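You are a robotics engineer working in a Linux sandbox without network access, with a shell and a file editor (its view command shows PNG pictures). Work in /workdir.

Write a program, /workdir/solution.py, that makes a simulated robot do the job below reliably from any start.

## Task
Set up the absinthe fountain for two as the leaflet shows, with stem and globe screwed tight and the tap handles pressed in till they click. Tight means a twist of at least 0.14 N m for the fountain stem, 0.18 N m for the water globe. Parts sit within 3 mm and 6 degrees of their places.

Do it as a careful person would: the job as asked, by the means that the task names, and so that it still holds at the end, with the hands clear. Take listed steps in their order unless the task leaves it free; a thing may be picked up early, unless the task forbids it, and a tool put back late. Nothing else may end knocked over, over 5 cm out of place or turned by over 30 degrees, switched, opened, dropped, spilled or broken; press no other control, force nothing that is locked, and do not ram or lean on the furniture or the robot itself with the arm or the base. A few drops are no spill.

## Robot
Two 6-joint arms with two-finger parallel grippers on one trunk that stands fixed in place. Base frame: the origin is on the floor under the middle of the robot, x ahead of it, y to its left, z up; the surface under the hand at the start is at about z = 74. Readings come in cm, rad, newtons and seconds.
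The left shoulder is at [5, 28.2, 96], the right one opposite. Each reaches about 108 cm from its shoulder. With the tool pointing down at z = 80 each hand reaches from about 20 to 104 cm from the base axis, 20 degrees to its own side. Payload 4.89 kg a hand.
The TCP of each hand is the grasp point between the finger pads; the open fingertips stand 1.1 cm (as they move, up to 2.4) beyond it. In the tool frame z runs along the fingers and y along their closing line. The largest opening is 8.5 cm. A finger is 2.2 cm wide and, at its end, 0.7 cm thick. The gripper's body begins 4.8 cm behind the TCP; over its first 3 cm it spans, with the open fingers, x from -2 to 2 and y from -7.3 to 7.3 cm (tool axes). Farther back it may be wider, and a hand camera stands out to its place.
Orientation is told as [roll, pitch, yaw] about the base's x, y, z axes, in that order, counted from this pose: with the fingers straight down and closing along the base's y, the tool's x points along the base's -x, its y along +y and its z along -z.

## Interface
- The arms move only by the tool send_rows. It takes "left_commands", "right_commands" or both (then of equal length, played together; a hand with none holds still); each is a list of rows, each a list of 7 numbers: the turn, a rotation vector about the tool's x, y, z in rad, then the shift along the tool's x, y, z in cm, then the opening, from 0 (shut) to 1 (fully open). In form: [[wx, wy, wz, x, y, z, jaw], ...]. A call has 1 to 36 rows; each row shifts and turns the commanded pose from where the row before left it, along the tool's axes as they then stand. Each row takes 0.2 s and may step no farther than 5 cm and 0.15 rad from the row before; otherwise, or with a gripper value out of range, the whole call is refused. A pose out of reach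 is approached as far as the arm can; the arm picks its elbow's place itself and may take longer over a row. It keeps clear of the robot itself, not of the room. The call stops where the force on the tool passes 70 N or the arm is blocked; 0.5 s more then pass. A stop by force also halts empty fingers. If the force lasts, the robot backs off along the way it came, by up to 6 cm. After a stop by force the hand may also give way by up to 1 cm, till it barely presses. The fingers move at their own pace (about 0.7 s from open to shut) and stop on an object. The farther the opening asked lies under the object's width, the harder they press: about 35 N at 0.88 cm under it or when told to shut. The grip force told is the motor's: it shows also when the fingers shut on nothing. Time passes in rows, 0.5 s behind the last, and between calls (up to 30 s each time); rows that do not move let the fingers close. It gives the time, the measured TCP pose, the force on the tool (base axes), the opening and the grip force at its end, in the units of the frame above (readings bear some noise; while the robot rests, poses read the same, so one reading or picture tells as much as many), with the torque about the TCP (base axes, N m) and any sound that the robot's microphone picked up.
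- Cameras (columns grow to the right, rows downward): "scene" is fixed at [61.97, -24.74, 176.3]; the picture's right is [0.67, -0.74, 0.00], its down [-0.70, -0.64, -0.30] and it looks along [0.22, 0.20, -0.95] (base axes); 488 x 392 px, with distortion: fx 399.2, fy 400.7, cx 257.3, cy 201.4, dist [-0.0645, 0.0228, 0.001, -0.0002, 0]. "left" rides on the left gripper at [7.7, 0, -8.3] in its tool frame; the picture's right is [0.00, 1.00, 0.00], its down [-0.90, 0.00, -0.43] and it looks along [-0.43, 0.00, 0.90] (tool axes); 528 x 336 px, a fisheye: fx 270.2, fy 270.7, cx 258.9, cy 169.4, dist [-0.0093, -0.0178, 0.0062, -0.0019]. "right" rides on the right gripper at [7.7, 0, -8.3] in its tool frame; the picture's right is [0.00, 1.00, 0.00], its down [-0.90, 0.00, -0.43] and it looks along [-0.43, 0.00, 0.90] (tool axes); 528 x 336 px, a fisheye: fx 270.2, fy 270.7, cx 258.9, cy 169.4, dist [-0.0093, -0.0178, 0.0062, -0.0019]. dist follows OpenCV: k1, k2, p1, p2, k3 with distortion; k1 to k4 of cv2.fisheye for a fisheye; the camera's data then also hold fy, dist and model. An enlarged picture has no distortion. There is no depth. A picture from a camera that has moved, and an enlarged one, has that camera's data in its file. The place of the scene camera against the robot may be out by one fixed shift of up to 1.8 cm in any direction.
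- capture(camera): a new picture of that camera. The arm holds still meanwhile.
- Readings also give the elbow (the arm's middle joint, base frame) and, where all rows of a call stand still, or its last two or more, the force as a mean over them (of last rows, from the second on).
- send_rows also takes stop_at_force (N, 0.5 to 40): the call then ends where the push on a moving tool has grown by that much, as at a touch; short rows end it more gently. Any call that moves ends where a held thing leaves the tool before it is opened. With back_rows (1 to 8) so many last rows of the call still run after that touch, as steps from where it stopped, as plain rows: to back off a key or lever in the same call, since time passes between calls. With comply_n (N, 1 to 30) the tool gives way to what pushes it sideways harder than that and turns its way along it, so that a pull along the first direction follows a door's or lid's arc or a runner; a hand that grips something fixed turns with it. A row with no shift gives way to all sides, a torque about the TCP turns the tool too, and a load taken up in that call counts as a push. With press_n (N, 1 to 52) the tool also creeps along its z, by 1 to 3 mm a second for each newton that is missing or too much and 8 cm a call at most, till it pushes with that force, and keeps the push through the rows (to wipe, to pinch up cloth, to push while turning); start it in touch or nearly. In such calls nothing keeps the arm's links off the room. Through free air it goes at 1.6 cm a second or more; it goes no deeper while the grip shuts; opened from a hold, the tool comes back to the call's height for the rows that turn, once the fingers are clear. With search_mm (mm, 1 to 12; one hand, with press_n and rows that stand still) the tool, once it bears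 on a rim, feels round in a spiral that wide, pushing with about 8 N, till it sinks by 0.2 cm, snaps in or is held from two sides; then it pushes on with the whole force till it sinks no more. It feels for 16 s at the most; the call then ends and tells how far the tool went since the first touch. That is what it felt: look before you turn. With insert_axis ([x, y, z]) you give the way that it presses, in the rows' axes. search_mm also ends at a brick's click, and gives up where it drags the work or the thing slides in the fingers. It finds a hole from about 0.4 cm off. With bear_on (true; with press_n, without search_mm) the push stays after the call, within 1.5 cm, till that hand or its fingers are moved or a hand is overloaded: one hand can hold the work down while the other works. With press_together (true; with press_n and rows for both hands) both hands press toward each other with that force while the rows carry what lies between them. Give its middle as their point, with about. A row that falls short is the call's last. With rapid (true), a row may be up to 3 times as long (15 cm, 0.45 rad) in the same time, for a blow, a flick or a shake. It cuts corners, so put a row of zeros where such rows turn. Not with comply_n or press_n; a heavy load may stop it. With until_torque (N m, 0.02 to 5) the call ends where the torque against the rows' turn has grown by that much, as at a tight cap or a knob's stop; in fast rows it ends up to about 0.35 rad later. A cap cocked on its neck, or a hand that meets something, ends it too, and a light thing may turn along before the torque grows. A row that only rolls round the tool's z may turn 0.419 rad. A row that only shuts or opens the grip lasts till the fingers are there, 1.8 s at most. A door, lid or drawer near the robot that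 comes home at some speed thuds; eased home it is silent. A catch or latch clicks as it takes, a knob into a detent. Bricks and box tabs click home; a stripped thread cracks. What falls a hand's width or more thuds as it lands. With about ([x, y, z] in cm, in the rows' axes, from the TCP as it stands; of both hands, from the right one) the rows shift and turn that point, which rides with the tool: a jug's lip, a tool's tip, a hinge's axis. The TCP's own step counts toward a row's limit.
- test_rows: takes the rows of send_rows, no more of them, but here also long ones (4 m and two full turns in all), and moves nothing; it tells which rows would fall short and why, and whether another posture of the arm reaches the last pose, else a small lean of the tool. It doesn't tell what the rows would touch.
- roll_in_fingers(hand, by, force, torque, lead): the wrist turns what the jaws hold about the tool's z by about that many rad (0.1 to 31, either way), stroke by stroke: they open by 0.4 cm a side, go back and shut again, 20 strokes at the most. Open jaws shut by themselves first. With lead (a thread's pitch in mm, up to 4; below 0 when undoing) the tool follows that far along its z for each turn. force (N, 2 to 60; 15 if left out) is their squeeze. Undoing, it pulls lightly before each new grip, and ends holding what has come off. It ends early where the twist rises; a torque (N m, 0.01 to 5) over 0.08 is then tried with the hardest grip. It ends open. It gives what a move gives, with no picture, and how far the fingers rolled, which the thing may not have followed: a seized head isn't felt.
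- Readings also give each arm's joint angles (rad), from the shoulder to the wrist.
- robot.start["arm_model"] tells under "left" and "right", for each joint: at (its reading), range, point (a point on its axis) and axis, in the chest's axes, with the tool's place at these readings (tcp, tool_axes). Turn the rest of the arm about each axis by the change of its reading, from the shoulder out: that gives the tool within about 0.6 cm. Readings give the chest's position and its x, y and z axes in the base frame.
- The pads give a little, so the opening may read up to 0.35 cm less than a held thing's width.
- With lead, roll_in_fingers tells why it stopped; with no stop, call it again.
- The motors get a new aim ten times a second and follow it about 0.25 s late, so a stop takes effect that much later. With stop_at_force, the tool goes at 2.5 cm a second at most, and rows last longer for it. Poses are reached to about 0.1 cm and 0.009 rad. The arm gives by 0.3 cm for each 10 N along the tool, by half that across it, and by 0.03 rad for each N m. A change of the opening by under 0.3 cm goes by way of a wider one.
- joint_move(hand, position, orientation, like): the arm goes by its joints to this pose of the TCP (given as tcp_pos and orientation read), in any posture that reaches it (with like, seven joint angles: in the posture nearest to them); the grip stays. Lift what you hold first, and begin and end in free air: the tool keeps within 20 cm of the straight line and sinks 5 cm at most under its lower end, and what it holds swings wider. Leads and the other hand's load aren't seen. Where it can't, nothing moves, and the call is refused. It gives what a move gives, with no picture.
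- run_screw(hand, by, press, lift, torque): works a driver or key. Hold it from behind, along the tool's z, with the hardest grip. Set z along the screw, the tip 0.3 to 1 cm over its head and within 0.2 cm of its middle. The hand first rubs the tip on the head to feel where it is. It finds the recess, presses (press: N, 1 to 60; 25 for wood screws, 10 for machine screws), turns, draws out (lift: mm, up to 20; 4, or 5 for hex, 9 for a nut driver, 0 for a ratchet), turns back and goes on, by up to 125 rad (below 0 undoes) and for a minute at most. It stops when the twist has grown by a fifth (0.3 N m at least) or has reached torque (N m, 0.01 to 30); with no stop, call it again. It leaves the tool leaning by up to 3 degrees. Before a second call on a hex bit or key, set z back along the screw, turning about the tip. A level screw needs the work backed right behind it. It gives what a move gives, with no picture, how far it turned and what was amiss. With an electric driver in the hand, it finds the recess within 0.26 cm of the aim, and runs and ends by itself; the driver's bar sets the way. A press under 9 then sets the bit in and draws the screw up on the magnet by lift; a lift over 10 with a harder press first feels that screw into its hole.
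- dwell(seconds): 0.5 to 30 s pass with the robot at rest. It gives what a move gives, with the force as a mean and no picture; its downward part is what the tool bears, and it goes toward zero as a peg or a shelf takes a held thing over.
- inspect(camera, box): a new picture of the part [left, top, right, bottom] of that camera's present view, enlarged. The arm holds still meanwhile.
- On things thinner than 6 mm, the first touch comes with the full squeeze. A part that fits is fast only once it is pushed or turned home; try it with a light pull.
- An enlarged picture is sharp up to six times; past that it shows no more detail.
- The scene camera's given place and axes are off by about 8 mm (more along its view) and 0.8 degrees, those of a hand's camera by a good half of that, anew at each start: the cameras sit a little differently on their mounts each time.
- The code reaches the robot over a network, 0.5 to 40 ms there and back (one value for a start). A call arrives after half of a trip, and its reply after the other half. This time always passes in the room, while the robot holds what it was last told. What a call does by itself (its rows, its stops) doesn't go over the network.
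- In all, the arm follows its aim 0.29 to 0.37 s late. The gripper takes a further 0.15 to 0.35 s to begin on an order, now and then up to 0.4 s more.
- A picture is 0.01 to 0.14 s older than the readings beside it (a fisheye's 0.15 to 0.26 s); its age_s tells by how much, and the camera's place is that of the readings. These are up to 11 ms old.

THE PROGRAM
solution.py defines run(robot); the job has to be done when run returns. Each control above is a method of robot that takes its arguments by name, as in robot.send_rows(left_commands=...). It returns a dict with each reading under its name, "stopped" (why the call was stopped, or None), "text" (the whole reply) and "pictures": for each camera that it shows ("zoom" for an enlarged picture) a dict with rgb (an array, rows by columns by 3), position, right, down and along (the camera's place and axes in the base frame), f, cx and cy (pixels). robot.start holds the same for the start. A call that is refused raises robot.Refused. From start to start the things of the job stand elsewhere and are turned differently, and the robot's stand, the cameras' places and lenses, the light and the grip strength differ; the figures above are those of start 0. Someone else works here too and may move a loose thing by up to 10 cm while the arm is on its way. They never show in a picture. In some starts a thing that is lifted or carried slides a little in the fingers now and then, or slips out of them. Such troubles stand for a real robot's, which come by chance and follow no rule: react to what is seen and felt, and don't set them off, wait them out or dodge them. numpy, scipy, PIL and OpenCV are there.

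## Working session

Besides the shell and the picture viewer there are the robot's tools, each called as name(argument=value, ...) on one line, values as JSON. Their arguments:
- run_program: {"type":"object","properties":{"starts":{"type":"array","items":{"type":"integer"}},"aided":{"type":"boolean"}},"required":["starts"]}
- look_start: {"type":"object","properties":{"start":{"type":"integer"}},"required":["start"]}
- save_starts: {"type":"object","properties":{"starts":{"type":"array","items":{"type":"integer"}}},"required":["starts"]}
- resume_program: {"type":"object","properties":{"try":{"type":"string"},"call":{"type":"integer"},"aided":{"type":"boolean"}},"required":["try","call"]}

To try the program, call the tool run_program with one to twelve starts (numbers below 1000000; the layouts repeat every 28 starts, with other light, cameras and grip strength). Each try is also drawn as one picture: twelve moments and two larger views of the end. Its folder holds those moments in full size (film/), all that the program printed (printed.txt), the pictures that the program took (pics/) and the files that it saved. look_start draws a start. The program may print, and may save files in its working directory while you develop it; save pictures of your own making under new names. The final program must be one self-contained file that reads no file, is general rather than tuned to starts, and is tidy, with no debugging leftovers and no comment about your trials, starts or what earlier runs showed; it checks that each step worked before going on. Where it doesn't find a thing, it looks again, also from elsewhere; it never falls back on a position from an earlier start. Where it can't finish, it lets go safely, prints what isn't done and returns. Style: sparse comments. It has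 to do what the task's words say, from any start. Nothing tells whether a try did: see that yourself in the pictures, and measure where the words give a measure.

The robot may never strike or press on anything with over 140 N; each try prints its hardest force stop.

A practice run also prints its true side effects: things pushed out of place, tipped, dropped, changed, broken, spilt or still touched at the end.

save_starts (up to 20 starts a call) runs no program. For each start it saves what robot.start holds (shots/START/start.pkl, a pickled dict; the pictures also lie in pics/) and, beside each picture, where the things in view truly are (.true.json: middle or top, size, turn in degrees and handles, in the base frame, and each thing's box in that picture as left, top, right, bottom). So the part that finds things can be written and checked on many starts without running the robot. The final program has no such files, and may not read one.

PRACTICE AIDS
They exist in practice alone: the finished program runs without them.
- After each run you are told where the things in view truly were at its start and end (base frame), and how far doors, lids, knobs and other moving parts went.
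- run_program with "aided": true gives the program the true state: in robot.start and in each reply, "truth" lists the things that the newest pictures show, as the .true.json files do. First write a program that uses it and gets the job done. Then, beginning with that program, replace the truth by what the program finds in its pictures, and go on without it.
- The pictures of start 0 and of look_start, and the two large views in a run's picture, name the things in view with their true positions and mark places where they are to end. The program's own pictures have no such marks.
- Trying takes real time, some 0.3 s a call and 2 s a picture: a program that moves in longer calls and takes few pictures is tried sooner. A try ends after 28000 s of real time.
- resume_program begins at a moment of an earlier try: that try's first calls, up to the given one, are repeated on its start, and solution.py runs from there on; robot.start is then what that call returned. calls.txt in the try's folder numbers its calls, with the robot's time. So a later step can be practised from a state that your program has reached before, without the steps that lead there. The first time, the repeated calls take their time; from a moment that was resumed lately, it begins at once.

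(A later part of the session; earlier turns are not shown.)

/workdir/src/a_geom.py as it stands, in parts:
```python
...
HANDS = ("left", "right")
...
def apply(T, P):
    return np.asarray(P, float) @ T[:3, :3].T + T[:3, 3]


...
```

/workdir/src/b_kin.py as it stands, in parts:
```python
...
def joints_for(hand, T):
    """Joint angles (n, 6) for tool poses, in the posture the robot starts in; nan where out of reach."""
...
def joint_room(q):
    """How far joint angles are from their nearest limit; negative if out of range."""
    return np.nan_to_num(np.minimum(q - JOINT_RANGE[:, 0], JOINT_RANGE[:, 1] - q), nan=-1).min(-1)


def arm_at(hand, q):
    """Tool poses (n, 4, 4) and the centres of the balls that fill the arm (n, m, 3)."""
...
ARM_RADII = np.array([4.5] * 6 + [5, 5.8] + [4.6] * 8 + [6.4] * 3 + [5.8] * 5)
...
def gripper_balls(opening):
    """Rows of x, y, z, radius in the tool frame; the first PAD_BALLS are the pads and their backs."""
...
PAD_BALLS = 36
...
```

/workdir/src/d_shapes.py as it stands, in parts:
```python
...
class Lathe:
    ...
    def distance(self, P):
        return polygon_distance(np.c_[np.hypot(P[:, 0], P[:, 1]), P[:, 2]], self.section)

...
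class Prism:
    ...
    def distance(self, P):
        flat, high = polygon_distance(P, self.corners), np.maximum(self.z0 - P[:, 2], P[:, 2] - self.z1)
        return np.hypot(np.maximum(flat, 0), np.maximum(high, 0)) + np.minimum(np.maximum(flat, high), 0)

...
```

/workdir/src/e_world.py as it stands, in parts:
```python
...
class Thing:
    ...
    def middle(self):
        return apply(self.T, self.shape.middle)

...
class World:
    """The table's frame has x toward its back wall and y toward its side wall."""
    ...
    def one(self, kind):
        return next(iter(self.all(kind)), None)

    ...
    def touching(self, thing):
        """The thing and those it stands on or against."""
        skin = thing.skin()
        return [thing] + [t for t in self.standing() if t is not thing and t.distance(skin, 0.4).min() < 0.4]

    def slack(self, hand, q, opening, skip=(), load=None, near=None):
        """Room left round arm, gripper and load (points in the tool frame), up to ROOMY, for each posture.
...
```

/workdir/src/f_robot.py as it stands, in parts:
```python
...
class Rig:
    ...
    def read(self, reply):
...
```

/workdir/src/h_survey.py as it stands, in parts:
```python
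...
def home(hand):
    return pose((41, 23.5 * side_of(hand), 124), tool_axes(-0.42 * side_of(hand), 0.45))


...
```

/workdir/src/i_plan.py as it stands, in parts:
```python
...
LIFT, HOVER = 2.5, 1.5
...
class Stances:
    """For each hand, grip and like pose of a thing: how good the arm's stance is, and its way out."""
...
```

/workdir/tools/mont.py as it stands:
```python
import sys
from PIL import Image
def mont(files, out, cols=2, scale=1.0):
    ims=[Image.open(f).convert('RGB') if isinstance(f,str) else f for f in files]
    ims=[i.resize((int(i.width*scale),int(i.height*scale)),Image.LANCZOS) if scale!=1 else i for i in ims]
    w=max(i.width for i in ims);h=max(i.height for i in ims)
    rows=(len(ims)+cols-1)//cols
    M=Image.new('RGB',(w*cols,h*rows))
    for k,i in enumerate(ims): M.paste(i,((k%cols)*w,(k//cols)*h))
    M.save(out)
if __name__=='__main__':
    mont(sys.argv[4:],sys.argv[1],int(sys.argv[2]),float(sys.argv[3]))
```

```bash
cd /workdir; export OMP_NUM_THREADS=1; cat >> tools/dev.py <<'EOF'
def entry(run,call):
    with open(f'/workdir/runs/{run}/log.pk','rb') as f:
        while True:
            e=pickle.load(f)
            if e['call']>=call: return e
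def world_at(run,call):
    e=entry(run,call); w=World(); w.table=e['table']; w.things=[Thing(k,T) for k,T in e['things']]
    for h,a in w.arms.items(): a.T=a.aim=home(h)
    return w
def why(w,hand,T,opening,near,skip=()):
    q=joints_for(hand,T); Tt,arm=arm_at(hand,q); b=gripper_balls(opening)
    P=np.vstack([apply(T,b[:,:3]),arm[0]]); r=np.r_[b[:,3]+np.where(np.arange(len(b))<PAD_BALLS,.05,.2),ARM_RADII+1]; out=[]
    for t in w.things:
        if t in skip: continue
        d=t.distance(P,r+3)-r
        if t in near: d=d*np.where(np.arange(len(d))<PAD_BALLS,20,2)
        out.append((round(float(d.min()),1),t.kind,int(d.argmin())))
    d=(P[:,2]-74-r)*np.where(np.arange(len(r))<PAD_BALLS,20,2); out.append((round(float(d.min()),1),'table',int(d.argmin())))
    out.append((round(float(w.slack(hand,q,opening,skip,near=near)[0]),1),'~all',-1))
    return min(out)
def explain(w,t,T=None,rise=LIFT):
    T=t.T if T is None else T; S=Stances(w,t,T,rise); old,t.T=t.T,T; near=w.touching(t); print(t.kind,t.middle().round(1),'axis',T[:3,2].round(2),'ok',np.isfinite(S.score).sum((1,2)))
    for hand in HANDS:
        line=''
        for gi,(hold,G,_) in enumerate(S.grips):
            q=joints_for(hand,S.tools[gi]); ks=np.flatnonzero(joint_room(q)>0.12)
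            if len(ks): r=max((why(w,hand,S.tools[gi,j],hold.open,near),j) for j in ks); line+=f" {math.degrees(math.acos(-G[2,2])):.0f}{'f' if G[2,0]>1e-3 else ''}:{r[0][1]}{r[0][2]}={r[0][0]}"
        print('  ',hand,line)
    t.T=old; return S
EOF
cat > /tmp/p1.py <<'EOF'
exec(open('/workdir/tools/dev.py').read())
w=world_at('012_start4',510); print(w.table[:3].round(2),w.one('leaflet').T[:3].round(2))
explain(w,w.one('globe'))
EOF
timeout 200 python3 /tmp/p1.py
```

```text
[[  0.   1.   0.  91.]
 [ -1.   0.   0. -16.]
 [  0.   0.   1.  74.]] [[ -1.    -0.04  -0.    76.62]
 [  0.04  -1.     0.   -27.89]
 [ -0.     0.     1.    73.98]]
globe [107.4 -41.3  79.3] axis [-0.31  0.75  0.59] ok [0 0]
   left 
   right  14:leaflet80=-4.0 14f:leaflet80=-4.0 22:leaflet80=-5.3 22f:leaflet80=-5.3 30:leaflet80=-5.3 30f:leaflet80=-5.3 38:leaflet72=-4.0 38f:leaflet72=-4.0 46:leaflet81=-6.8 46f:leaflet81=-6.8 54:~all-1=-9.9 54f:~all-1=-9.9 62:~all-1=-11.3 62f:~all-1=-11.3 70:table83=-16.5 70f:table83=-16.5 78:table83=-20.9 78f:table83=-20.9 86:table83=-25.1 86f:table83=-25.1 94:~all-1=-39.2 94f:~all-1=-39.2 102:~all-1=-51.7 102f:~all-1=-51.7
```

```bash
cd /workdir; ls; wc -l src/*.py; cat src/a_*.py src/b_*.py
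```

```text
__pycache__
pics
runs
shots
solution.py
src
start0
tools
view
  117 src/a_geom.py
  106 src/b_kin.py
  135 src/c_cam.py
  213 src/d_shapes.py
  199 src/e_world.py
  124 src/f_robot.py
  284 src/g_vision.py
  181 src/h_survey.py
  205 src/i_plan.py
  215 src/j_hands.py
  239 src/k_job.py
 2018 total
"""Sets up the absinthe fountain for two. Lengths are in cm, poses are 4x4 matrices in the base frame."""
import collections
import copy
import functools
import itertools
import math

import cv2
import numpy as np
from scipy import ndimage, optimize
from scipy.sparse import csgraph
from scipy.spatial import distance
from scipy.spatial.transform import Rotation

HANDS = ("left", "right")
UP = np.array([0.0, 0.0, 1.0])
TOOL_DOWN = np.diag([-1.0, 1.0, -1.0])
rad = math.radians


class Trouble(Exception):
    """A step did not work out."""


class Lost(Trouble):
    """A thing is not where it was taken to be."""

    def __init__(self, thing, how):
        super().__init__(f"the {thing.kind} {how}")
        self.thing = thing


# ---------------------------------------------------------------- poses

def vec(*a):
    return np.array(a, float)


def norm(v):
    return float(np.linalg.norm(v))


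def unit(v):
    return np.asarray(v, float) / np.linalg.norm(v, axis=-1, keepdims=True)


def wrap(a, period=2 * math.pi):
    return (a + period / 2) % period - period / 2


def rot(w):
    return cv2.Rodrigues(np.asarray(w, float))[0]


def rot_z(a):
    c, s = math.cos(a), math.sin(a)
    return np.array([[c, -s, 0], [s, c, 0], [0, 0, 1.0]])


def rotvec(R):
    return Rotation.from_matrix(R).as_rotvec()


def pose(p=(0, 0, 0), R=None):
    T = np.eye(4)
    T[:3, 3] = p
    if R is not None:
        T[:3, :3] = R
    return T


def inv(T):
    return pose(-T[:3, :3].T @ T[:3, 3], T[:3, :3].T)


def apply(T, P):
    return np.asarray(P, float) @ T[:3, :3].T + T[:3, 3]


def shifted(T, d):
    return pose(T[:3, 3] + d, T[:3, :3])


def turned(T, w, centre):
    """T turned by the rotation vector w about a point."""
    R = rot(w)
    return pose(centre + R @ (T[:3, 3] - centre), R @ T[:3, :3])


def yaw_of(T):
    return math.atan2(T[1, 0], T[0, 0])


def tilt_of(T):
    return math.acos(np.clip(T[2, 2], -1, 1))


def heading(a):
    return vec(math.cos(a), math.sin(a), 0)


def tool_axes(azimuth, pitch, roll=0.0):
    """Fingers lean from straight down toward the azimuth by pitch; at roll 0 the camera trails below."""
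    return rot_z(azimuth) @ rot([0, -pitch, 0]) @ TOOL_DOWN @ rot_z(roll)


def between(A, B, step, turn):
    """Poses on the straight way from A (left out) to B."""
    d = B[:3, 3] - A[:3, 3]
    w = rotvec(A[:3, :3].T @ B[:3, :3])
    n = max(1, math.ceil(norm(d) / step), math.ceil(norm(w) / turn))
    return [pose(A[:3, 3] + d * k / n, A[:3, :3] @ rot(w * k / n)) for k in range(1, n + 1)]


def tool_pose(reply, hand):
    R = Rotation.from_euler("xyz", reply[hand + "_orientation"]).as_matrix()
    return pose(reply[hand + "_tcp_pos"], R @ TOOL_DOWN)


# ---------------------------------------------------------------- the arm's kinematics and bulk

UPPER_ARM, FOREARM, WRIST, TOOL = 42.5, 39.22, 10.0, 24.21
SHOULDER_SIDE, WRIST_SIDE = 13.8, 13.4
JOINT_RANGE = np.array([[-2.9, 2.9], [-1.6, 1.9], [0.14, 2.8], [-1.1, 4.7], [0.3, 2.85], [-3.02, 3.02]])
FULL_OPENING = 8.5


def side_of(hand):
    return 1 if hand == "left" else -1


def other(hand):
    return "right" if hand == "left" else "left"


def arm_foot(hand):
    return vec(6, 42 * side_of(hand), 96)


def arm_plane(bearing):
    u = np.stack([np.cos(bearing), np.sin(bearing), 0 * bearing], 1)
    return u, np.cross(UP, u)


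def joints_for(hand, T):
    """Joint angles (n, 6) for tool poses, in the posture the robot starts in; nan where out of reach."""
    T = np.asarray(T).reshape(-1, 4, 4)
    s = side_of(hand)
    x, z = T[:, :3, 0], T[:, :3, 2]
    d = T[:, :3, 3] - TOOL * z - arm_foot(hand)
    with np.errstate(invalid="ignore", divide="ignore"):
        bearing = np.arctan2(d[:, 1], d[:, 0]) + s * np.arcsin(WRIST_SIDE / np.hypot(d[:, 0], d[:, 1]))
        u, n = arm_plane(bearing)
        a5 = unit(np.cross(z, n))
        r, h = ((d - WRIST * a5) * u).sum(1), d[:, 2] - WRIST * a5[:, 2]
        q3 = np.arccos((r * r + h * h - UPPER_ARM ** 2 - FOREARM ** 2) / (2 * UPPER_ARM * FOREARM))
        q2 = np.arctan2(r, h) - np.arctan2(FOREARM * np.sin(q3), UPPER_ARM + FOREARM * np.cos(q3))
        q4 = wrap(q2 + q3 - np.arctan2(-a5[:, 2], (a5 * u).sum(1)) - 1.8) + 1.8
        q5 = math.pi / 2 + s * np.arcsin(np.clip((z * n).sum(1), -1, 1))
        q6 = s * np.arctan2((np.cross(a5, x) * z).sum(1), -(a5 * x).sum(1))
    return np.stack([-s * bearing, q2, q3, q4, q5, q6], 1)


def joint_room(q):
    """How far joint angles are from their nearest limit; negative if out of range."""
    return np.nan_to_num(np.minimum(q - JOINT_RANGE[:, 0], JOINT_RANGE[:, 1] - q), nan=-1).min(-1)


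def arm_at(hand, q):
    """Tool poses (n, 4, 4) and the centres of the balls that fill the arm (n, m, 3)."""
    s, foot = side_of(hand), arm_foot(hand)
    u, n = arm_plane(-s * q[:, 0])
    sin, cos = (lambda a: np.sin(a)[:, None]), (lambda a: np.cos(a)[:, None])
    elbow = foot + UPPER_ARM * (sin(q[:, 1]) * u + cos(q[:, 1]) * UP)
    w1 = elbow + FOREARM * (sin(q[:, 1] + q[:, 2]) * u + cos(q[:, 1] + q[:, 2]) * UP)
    t = q[:, 1] + q[:, 2] - q[:, 3]
    a5 = cos(t) * u - sin(t) * UP
    z = sin(q[:, 4]) * np.cross(n, a5) - s * cos(q[:, 4]) * n
    x = -cos(q[:, 5]) * a5 + s * sin(q[:, 5]) * np.cross(z, a5)
    w2 = w1 - s * WRIST_SIDE * n
    w3 = w2 + WRIST * a5
    T = np.tile(np.eye(4), (len(q), 1, 1))
    T[:, :3] = np.stack([x, np.cross(z, x), z, w3 + TOOL * z], 2)
    inward = -s * n
    balls = [w1 + (elbow - w1) * k / 8 for k in range(8)]
    balls += [w1 - 2 * inward, w1 + 6.5 * inward, w2, w2 - 2.5 * a5, w2 + 5 * a5, w3, w3 - 2.5 * z, w3 + 4.5 * z]
    balls += [elbow + k * inward for k in (0, 7, 14.5)]
    balls += [elbow + (foot - elbow) * k / 7 + SHOULDER_SIDE * inward for k in range(1, 6)]
    return T, np.stack(balls, 1)


ARM_RADII = np.array([4.5] * 6 + [5, 5.8] + [4.6] * 8 + [6.4] * 3 + [5.8] * 5)


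def fingertip(opening):
    """How far the fingertips stand beyond the TCP."""
    return 2.43 - 5.715 + math.sqrt(5.715 ** 2 - (opening / 2 - 0.55) ** 2)


@functools.cache
def gripper_balls(opening):
    """Rows of x, y, z, radius in the tool frame; the first PAD_BALLS are the pads and their backs."""
    a, tip = opening / 2, fingertip(opening)
    pad = [(x, a + 0.33, tip - 0.33 - z, 0.33) for x in (-0.77, 0, 0.77) for z in (0, 1, 2, 3.1)]
    pad += [(x, a + 0.75, tip - z, 0.65) for x in (-0.3, 0.3) for z in (1.25, 2.4, 3.5)]
    inner, outer = vec(a + 0.7, tip - 4.5), vec(a + 2.6, tip - 5.1)
    knuckle = vec(5.8 + 0.2 * a, -6.5 - 0.45 * a)
    links = [inner, (inner + outer) / 2, outer, (outer + knuckle) / 2, knuckle, 0.6 * inner + 0.4 * vec(1.3, -8)]
    links = [(x, y, z, 0.85) for y, z in links for x in (-1, 1)] + [(0, 1.8, -7.6, 2), (0, 3.6, -9, 2)]
    body = [(0, 0, -6.7, 1.85), (2.7, 0, -10.7, 1.2), (7.9, 0, -10.2, 2), (5.2, 0, -11.5, 1.1), (0, 0, -12.3, 3.9),
            (0, 0, -16, 4), (-4.7, 0, -9.6, 2), (-4.7, 0, -11.3, 2)]
    mirror = [1, -1, 1, 1]
    return np.vstack([pad, np.multiply(pad, mirror), links, np.multiply(links, mirror), body])


PAD_BALLS = 36


def gripper_parts(T, opening):
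    """The gripper's balls at a tool pose, in groups whose hulls cover it."""
    balls = gripper_balls(opening)
    balls = np.c_[apply(T, balls[:, :3]), balls[:, 3] + np.where(np.arange(len(balls)) < PAD_BALLS, 0.12, 0.35)]
    return [*np.split(balls[:PAD_BALLS], 2), *balls[PAD_BALLS:, None]]
```

```bash
cd /workdir; cat src/c_*.py src/d_*.py
```

```text
# ---------------------------------------------------------------- cameras

MOUNT = pose((7.7, 0, -8.35), rot([-0.3487, -0.3492, 1.5424]))
LEVELS = 10000


class View:
    """A picture with its lens and the camera's pose (x right, y down, z along)."""

    def __init__(self, picture, camera, tool=None):
        self.rgb = np.ascontiguousarray(picture["rgb"])
        self.camera, self.tool, self.opening = camera, tool, FULL_OPENING
        self.f = vec(picture["f"], picture.get("fy") or picture["f"])
        self.c = vec(picture["cx"], picture["cy"]) - 0.5
        self.model = picture.get("model")
        self.dist = picture.get("dist")
        axes = np.column_stack([picture["right"], picture["down"], picture["along"]])
        self.told = pose(picture["position"], Rotation.from_matrix(axes).as_matrix())
        self.T = self.told
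        self.size = vec(self.rgb.shape[1], self.rgb.shape[0])
        self.others, self.layers = [], {}

    def lens(self, Q):
        if self.model == "fisheye":
            r = np.maximum(np.hypot(Q[..., 0], Q[..., 1]), 1e-9)
            t = np.arctan2(r, Q[..., 2])
            t2 = np.minimum(t * t, 1.7)
            k = self.dist
            xy = Q[..., :2] * (t * (1 + t2 * (k[0] + t2 * (k[1] + t2 * (k[2] + t2 * k[3])))) / r)[..., None]
        else:
            xy = Q[..., :2] / np.maximum(Q[..., 2:], 1e-3)
            if self.model == "radial":
                k1, k2, p1, p2, k3 = self.dist
                x, y = xy[..., 0], xy[..., 1]
                r2 = np.minimum(x * x + y * y, 1.0)
                g = 1 + r2 * (k1 + r2 * (k2 + r2 * k3))
                xy = np.stack([x * g + 2 * p1 * x * y + p2 * (r2 + 2 * x * x),
                               y * g + 2 * p2 * x * y + p1 * (r2 + 2 * y * y)], -1)
        return xy * self.f + self.c

    def project(self, P, T=None):
        T = self.T if T is None else T
        return self.lens((np.asarray(P, float) - T[:3, 3]) @ T[:3, :3])

    def rays(self, uv):
        uv = np.asarray(uv, float)
        guess = (uv - self.c) / self.f
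        for _ in range(8):
            if self.model == "fisheye":
                t = np.maximum(np.linalg.norm(guess, axis=-1, keepdims=True), 1e-9)
                Q = np.concatenate([guess / t * np.sin(t), np.cos(t)], -1)
            else:
                Q = np.concatenate([guess, np.ones_like(guess[..., :1])], -1)
            guess = guess + (uv - self.lens(Q)) / self.f
        return unit(Q) @ self.T[:3, :3].T

    def on_plane(self, uv, z):
        d = self.rays(uv)
        return self.T[:3, 3] + d * ((z - self.T[2, 3]) / np.minimum(d[..., 2:], -1e-6))

    def inside(self, uv, margin=0):
        return ((uv >= margin) & (uv <= self.size - 1 - margin)).all(-1)

    def scale(self, P):
        """Pixels to the cm at a point."""
        return self.f[0] / norm(P - self.T[:3, 3])

    def layer(self, make, *args):
        if (make, args) not in self.layers:
            self.layers[make, args] = make(self, *args)
        return self.layers[make, args]

    def pixels(self, uv, depth=250):
        """Flat pixel numbers, and whether the room shows there up to that depth."""
        u, v = (np.clip(uv[..., k] + 0.5, 0, self.size[k] - 1).astype(np.int32) for k in (0, 1))
        at = v * self.rgb.shape[1] + u
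        return at, self.layer(open_sight).ravel()[at] >= np.minimum(depth, 250)


def open_sight(view):
    """For each pixel: how far the sight goes before it meets the robot itself."""
    free = np.full(view.rgb.shape[:2], 255, np.uint8)
    eye, around = view.T[:3, 3], ring(1, 0, 0.4)[0] @ view.T[:3, :3].T
    parts = [(norm(balls[:, :3].mean(0) - eye) - 0.5, balls) for balls in view.others]
    if view.tool is not None:
        parts += [(0, balls) for balls in gripper_parts(view.tool, view.opening)[:-7]]
    for depth, balls in sorted(parts, key=lambda part: -part[0]):
        if (unit(balls[:, :3] - eye) @ view.T[:3, 2]).min() > 0.3:
            rim = view.project((balls[:, None, :3] + balls[:, 3, None, None] * around).reshape(-1, 3))
            cv2.fillConvexPoly(free, cv2.convexHull(rim.round().astype(np.int32)), int(depth))
    if view.model == "fisheye":
        y, x = np.indices(free.shape)
        free[np.hypot(x - view.c[0], y - view.c[1]) > view.f[0]] = 0
    free[:2] = free[-2:] = free[:, :2] = free[:, -2:] = 0
    return free


def smooth(view, blur):
    """The logarithm of the colours, in steps of 1 / LEVELS."""
    return (LEVELS * cv2.GaussianBlur(np.log(view.rgb.astype(np.float32) + 25), (0, 0), blur)).astype(np.uint16)


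def table_blue(view):
    L = smooth(view, 1.0) / LEVELS
    blue = L[..., 2] - L[..., 0]
    return (blue > 0.14) & (L[..., 1] - L[..., 0] < 0.62 * blue)


def slopes(view):
    """Strength and direction of the edges."""
    L = smooth(view, 1.0).astype(np.float32) / LEVELS
    gx, gy = cv2.Sobel(L, -1, 1, 0) / 8, cv2.Sobel(L, -1, 0, 1) / 8
    c, s = (gx * gx - gy * gy).mean(2), 2 * (gx * gy).mean(2)
    return np.array([np.hypot(c, s) ** 0.5, np.arctan2(s, c) / 2], np.float16)


def edge_maps(view, slop):
    """For eight directions: how clearly such an edge passes within slop pixels, less the clutter there."""
    strength, angle = view.layer(slopes).astype(np.float32)
    y, x = np.indices(strength.shape, np.float32)
    dx, dy = np.cos(angle), np.sin(angle)
    beside = np.maximum(*(cv2.remap(strength, x + k * dx, y + k * dy, cv2.INTER_LINEAR) for k in (-1, 1)))
    crest = np.clip((strength - 0.008) / 0.04, 0, 1) * (strength >= 0.97 * beside)
    disc = cv2.getStructuringElement(cv2.MORPH_ELLIPSE, (2 * slop + 1,) * 2)
    maps = np.stack([cv2.GaussianBlur(cv2.dilate(crest * np.maximum(np.cos(2 * angle - k * math.pi / 4), 0) ** 2, disc),
                                      (0, 0), 0.5 + 0.3 * slop) for k in range(8)], -1)
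    return (100 * (maps - 0.6 * maps.mean(-1, keepdims=True))).astype(np.int8).reshape(-1, 8)


def bare_table(view, slop):
    """Pixels that plainly show the table, and nothing else within slop pixels."""
    bare = view.layer(table_blue) & (view.layer(slopes)[0] < 0.035)
    return cv2.erode(bare.astype(np.uint8), np.ones((2 * slop + 1,) * 2, np.uint8)).astype(bool).ravel()


# ---------------------------------------------------------------- shapes

def polygon_distance(P, corners):
    ex, ey = (np.vstack([corners[1:], corners[:1]]) - corners).T[..., None].astype(np.float32)
    dx, dy = (P[:, k].astype(np.float32) - corners[:, k, None].astype(np.float32) for k in (0, 1))
    t = ((dx * ex + dy * ey) / (ex * ex + ey * ey)).clip(0, 1)
    d = np.sqrt(((dx - t * ex) ** 2 + (dy - t * ey) ** 2).min(0))
    crossed = ((dy < 0) != (dy < ey)) & ((dx * ey < dy * ex) == (ey > 0))
    return np.where(np.logical_xor.reduce(crossed), -d, d)


def along(path, step):
    """Evenly spread points on a polyline, with its directions there."""
    path = np.asarray(path, float)
    e = np.diff(path, axis=0)
    s = np.r_[0, np.cumsum(np.linalg.norm(e, axis=1))]
    n = max(1, round(s[-1] / step))
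    at = (np.arange(n) + 0.5) * s[-1] / n
    k = np.searchsorted(s, at) - 1
    return path[k] + unit(e[k]) * (at - s[k])[:, None], unit(e[k])


def ring(r, z, step, x=0.0):
    a = np.linspace(0, 2 * math.pi, max(8, round(2 * math.pi * r / step)), endpoint=False)
    return np.c_[x + r * np.cos(a), r * np.sin(a), z + 0 * a], np.c_[-np.sin(a), np.cos(a), 0 * a]


def loop(corners, z):
    return [(x, y, z) for x, y in [*corners, corners[0]]]


def rectangle(x0, x1, y0, y1):
    return [(x0, y0), (x1, y0), (x1, y1), (x0, y1)]


def mirrored(half):
    return [(x, -y) for x, y in half] + half[::-1]


class Lathe:
    """A profile of (radius, height) turned about z. rings: its sharp edges and markings."""

    def __init__(self, profile, rings=(), at=None):
        self.profile, self.rings = np.array(profile, float), rings
        self.at = np.eye(4) if at is None else at
        self.section = np.vstack([self.profile, self.profile[::-1] * [-1, 1]])
        r, (z0, z1) = self.profile[:, 0].max(), self.profile[[0, -1], 1]
        self.box = vec((-r, -r, z0), (r, r, z1))

    def distance(self, P):
        return polygon_distance(np.c_[np.hypot(P[:, 0], P[:, 1]), P[:, 2]], self.section)

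    def skin(self, step):
        rz = np.vstack([along(self.profile, step)[0], self.profile[[0, self.profile[:, 0].argmax(), -1]]])
        return np.vstack([ring(r, z, step)[0] for r, z in rz])

    def edges(self, eye, step):
        out = [ring(r, z, step) for r, z in self.rings]
        rz, d = along(self.profile, step)
        with np.errstate(divide="ignore", invalid="ignore"):
            c = (d[:, 1] * rz[:, 0] - d[:, 0] * (rz[:, 1] - eye[2])) / (d[:, 1] * math.hypot(eye[0], eye[1]))
        keep = np.abs(c) < 0.97
        for sign in (1, -1):
            a = math.atan2(eye[1], eye[0]) + sign * np.arccos(c[keep])
            out.append(tuple(np.c_[v[keep, 0] * np.cos(a), v[keep, 0] * np.sin(a), v[keep, 1]] for v in (rz, d)))
        return out


class Prism:
    """An outline drawn up along z."""

    def __init__(self, corners, z0, z1, at=None, edged=True):
        self.corners, self.z0, self.z1, self.edged = np.array(corners, float), z0, z1, edged
        self.at = np.eye(4) if at is None else at
        self.box = vec((*self.corners.min(0), z0), (*self.corners.max(0), z1))

    def distance(self, P):
        flat, high = polygon_distance(P, self.corners), np.maximum(self.z0 - P[:, 2], P[:, 2] - self.z1)
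        return np.hypot(np.maximum(flat, 0), np.maximum(high, 0)) + np.minimum(np.maximum(flat, high), 0)

    def skin(self, step):
        levels = (self.z0, self.z1) if self.z1 - self.z0 > 0.3 else (self.z0,)
        return np.vstack([part for z in levels for part in (along(loop(self.corners, z), step)[0],
                                                           loop(self.corners, z))])

    def edges(self, eye, step):
        if not self.edged:
            return []
        if self.z1 - self.z0 < 0.3:
            return [along(loop(self.corners, (self.z0 + self.z1) / 2), step)]
        out = [along(loop(self.corners, z), step) for z in (self.z0, self.z1)]
        if len(self.corners) == 4:
            out += [along([(x, y, self.z0), (x, y, self.z1)], step) for x, y in self.corners]
        return out


class Shape:
    """Solids and drawn lines. turns: how many turns about z look alike (0: all); core: where it plainly shows."""

    def __init__(self, solids, lines=(), turns=1, step=0.5, core=None):
        self.solids, self.lines, self.turns, self.step, self.core = solids, lines, turns, step, core
        self.skin = np.vstack([apply(s.at, s.skin(2.5 * step)) for s in solids])
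        self.box = vec(self.skin.min(0), self.skin.max(0))
        self.middle = self.box.mean(0)
        self.radius = np.linalg.norm(self.skin - self.middle, axis=1).max()
        self.sketches = {}

    def distance(self, P, limit):
        """Signed distance from the surface; beyond limit only a lower bound."""
        best = np.full(len(P), np.inf)
        for s in self.solids:
            Q = s.at[:3, :3].T @ P.T - s.at[:3, :3].T @ s.at[:3, 3:]
            d = np.maximum(s.box[0, :, None] - Q, Q - s.box[1, :, None]).max(0)
            near = d < limit
            if near.any():
                d[near] = s.distance(Q[:, near].T)
            best = np.minimum(best, d)
        return best

    def edges(self, eye, step=None):
        """Points and directions of the edges and outlines that show from eye, in the shape's frame."""
        step = step or self.step
        parts = [along(line, step) for line in self.lines]
        for s in self.solids:
            parts += [(apply(s.at, p), d @ s.at[:3, :3].T) for p, d in s.edges(apply(inv(s.at), eye), step)]
        P, D = np.vstack([p for p, _ in parts]), np.vstack([d for _, d in parts])
        ways = np.geomspace(0.12, min(2 * self.radius, 16), 14)
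        probes = P[:, None] + unit(eye - P)[:, None] * ways[:, None]
        seen = (self.distance(probes.reshape(-1, 3), 0.01).reshape(len(P), -1) > -0.025).all(1)
        return P[seen], D[seen]


def rod(r, x0, x1, z):
    return Lathe([(r, x0), (r, x1)], at=pose((0, 0, z), rot([0, math.pi / 2, 0])))


def block(length, width, height, **more):
    return Shape([Prism(rectangle(-length / 2, length / 2, -width / 2, width / 2), 0, height)], **more)


def quarter(x, y, r, start):
    return [(x + r * math.cos(a), y + r * math.sin(a)) for a in np.linspace(start, start - math.pi / 2, 5)]


TABLE_Z = 74.0
COASTER_X, COASTER_Z, HUB_Z, HUB_STUD = 9.7, 1.85, 4.0, 1.2
STEM_Z, STEM_STUD = 15.1, 3.2
BAR_Z, SOCKET_X, PIN = 2.2, 6.4, 1.6
GLOBE_Z, BASKET_DEPTH, BASKET_Z, LID_PLUG = 13.5, 3.05, 3.9, 0.6
GLASS_Z, SPOON_Z, SPOON_OFFSET, SUGAR = 10.6, 0.2, 2.65, 1.6

SHAPES = {
    "base": Shape([
        Prism(mirrored(quarter(-11.8, 2.8, 2.7, math.pi) + quarter(9.5, 0.5, 5, math.pi / 2)), 0, 1.8),
        Lathe([(3.4, 1.8), (3.4, 2.1), (1.58, 3), (1.2, HUB_Z)], [(3.4, 2.1), (1.58, 3), (1.2, HUB_Z)]),
        Lathe([(0.37, HUB_Z), (0.37, HUB_Z + HUB_STUD)]),
        *[Lathe([(2.9, 1.8), (2.9, COASTER_Z)], [(2.9, COASTER_Z)], pose((x, 0, 0))) for x in (-COASTER_X, COASTER_X)],
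    ], step=0.7),
    "stem": Shape([
        Lathe([(1.2, 0), (1.2, 1.4), (0.8, 2.2), (1.28, 5.1), (0.8, 9.3), (0.8, 10.2), (1.17, 10.8), (1.17, STEM_Z)],
              [(1.2, 0), (1.17, STEM_Z)]),
        Lathe([(0.37, STEM_Z), (0.37, STEM_Z + STEM_STUD)], [(0.3, STEM_Z + STEM_STUD)]),
    ], turns=0, step=0.4),
    "bar": Shape([
        Lathe([(1.8, 0), (1.8, BAR_Z)], [(1.8, 0), (1.8, BAR_Z), (0.46, BAR_Z)]),
        *[Lathe([(1, 0), (1, BAR_Z)], [(1, 0), (1, BAR_Z), (0.66, BAR_Z)], pose((x, 0, 0)))
          for x in (-SOCKET_X, SOCKET_X)],
        rod(0.49, -5.6, 5.6, 1.32), rod(0.36, 7.4, 9.5, 1.33), rod(0.36, -9.5, -7.4, 1.33),
        *[Lathe([(0.36, 0), (0.36, 1.2)], at=pose((x, 0, 0))) for x in (-COASTER_X, COASTER_X)],
    ], turns=2, step=0.4),
    "handle": Shape([
        Lathe([(0.46, 0), (0.55, 0.15), (0.55, PIN)], [(0.46, 0)]),
        Lathe([(0.85, PIN), (0.85, 1.9), (0.4, 2.1)], [(0.85, PIN), (0.85, 1.9)]),
        Prism(rectangle(-1.27, 1.27, -0.3, 0.3), 2.1, 3.77),
    ], turns=2, step=0.22),
    "globe": Shape([
        Lathe([(1.7, 0), (1.7, 1.75)], [(1.7, 0)]),
        Lathe([(1.7, 1.8), (3.57, 2.68), (4.1, 3.25), (4.65, 4.2), (5.07, 5.6), (5.1, 6.8), (4.85, 8.8), (4.1, 10), (2.8, 11.3),
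               (2.8, 11.7)], [(5.08, 5.62), (5.12, 6.18)]),
        Lathe([(2.93, 11.7), (2.93, 13.42), (2.8, GLOBE_Z)], [(2.93, 11.7), (2.93, 13.42), (2.6, GLOBE_Z)]),
    ], turns=0, step=0.6, core=[(0, 0, 0.7), (2.8, 0, 12.5), (-2.8, 0, 12.5), (0, 2.8, 12.5), (0, -2.8, 12.5)]),
    "basket": Shape([
        Lathe([(2.45, 0), (2.45, BASKET_DEPTH)], [(2.45, 0)]),
        Lathe([(2.9, BASKET_DEPTH), (2.9, BASKET_Z)], [(2.9, BASKET_DEPTH), (2.9, BASKET_Z), (2.15, BASKET_Z)]),
    ], turns=0),
    "lid": Shape([
        Lathe([(2.1, 0), (2.1, LID_PLUG)]),
        Lathe([(2.9, LID_PLUG), (2.9, 0.9), (1, 1.9), (0.5, 2), (0.5, 2.4), (0.9, 2.7), (0.9, 3.6), (0.5, 4)],
              [(2.9, LID_PLUG), (2.9, 0.9), (0.9, 2.7), (0.9, 3.6), (0.5, 4)]),
    ], turns=0, step=0.4),
    "glass": Shape([
        Lathe([(2.55, 0), (2.55, 0.3), (0.75, 0.9), (0.75, 2.3), (1.9, 3.7), (2.9, GLASS_Z)],
              [(2.55, 0.15), (2.9, GLASS_Z)]),
    ], turns=0, core=[(0, 0, 2.5), (0, 0, 4), (2.4, 0, 9), (-2.4, 0, 9), (0, 2.4, 9), (0, -2.4, 9)]),
    "spoon": Shape([
        Prism(mirrored([(-6.95, 1), (-6.75, 1.45), (-6.25, 1.7), (-0.5, 1.7), (1, 0.58), (1.01, 0.39), (6.6, 0.63),
                        (6.96, 0.3)]), 0, SPOON_Z),
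    ], [loop(rectangle(x, x + 1.2, y - 0.15, y + 0.15), SPOON_Z)
        for x, ys in ((-4.62, (-0.8, 0, 0.8)), (-2.82, (-0.8, 0, 0.8)), (-1.12, (-0.4, 0.4))) for y in ys], step=0.45),
    "sugar": block(SUGAR, SUGAR, SUGAR, turns=4, step=0.25),
    "board": Shape([Prism(rectangle(-10.5, 10.5, -5, 5), 0, 1.2)]
                   + [Lathe([(0.33, 1.2), (0.33, 2.2)], at=pose((x, 0, 0))) for x in (-6.5, 5)], step=1),
    "drying block": block(10.4, 4.8, 2, turns=2, step=0.7),
    "spoon rest": Shape([Prism(rectangle(x - 0.5, x + 0.5, -5.5, 5.5), 0, 1.2) for x in (-3.75, 3.75)]
                        + [Prism(rectangle(-3.25, 3.25, -1.3, 1.3), 0, 0.5)], turns=2, step=0.7),
    "leaflet": Shape([
        Prism([(0, 0), (19.3, 0), (16, 26.5), (15.3, 26.5)], -21.4, 21.4, pose(R=vec((0, 0, 1), (1, 0, 0), (0, 1, 0))),
              edged=False),
    ], [[(-21, 0, 0), (21, 0, 0), (21, 15.3, 26.5), (-21, 15.3, 26.5), (-21, 0, 0)]], step=1.5,
        core=[(x, 0.577 * z, z) for z in (1, 9) for x in (-20, 20, 0, -10, 10)]),
}
```

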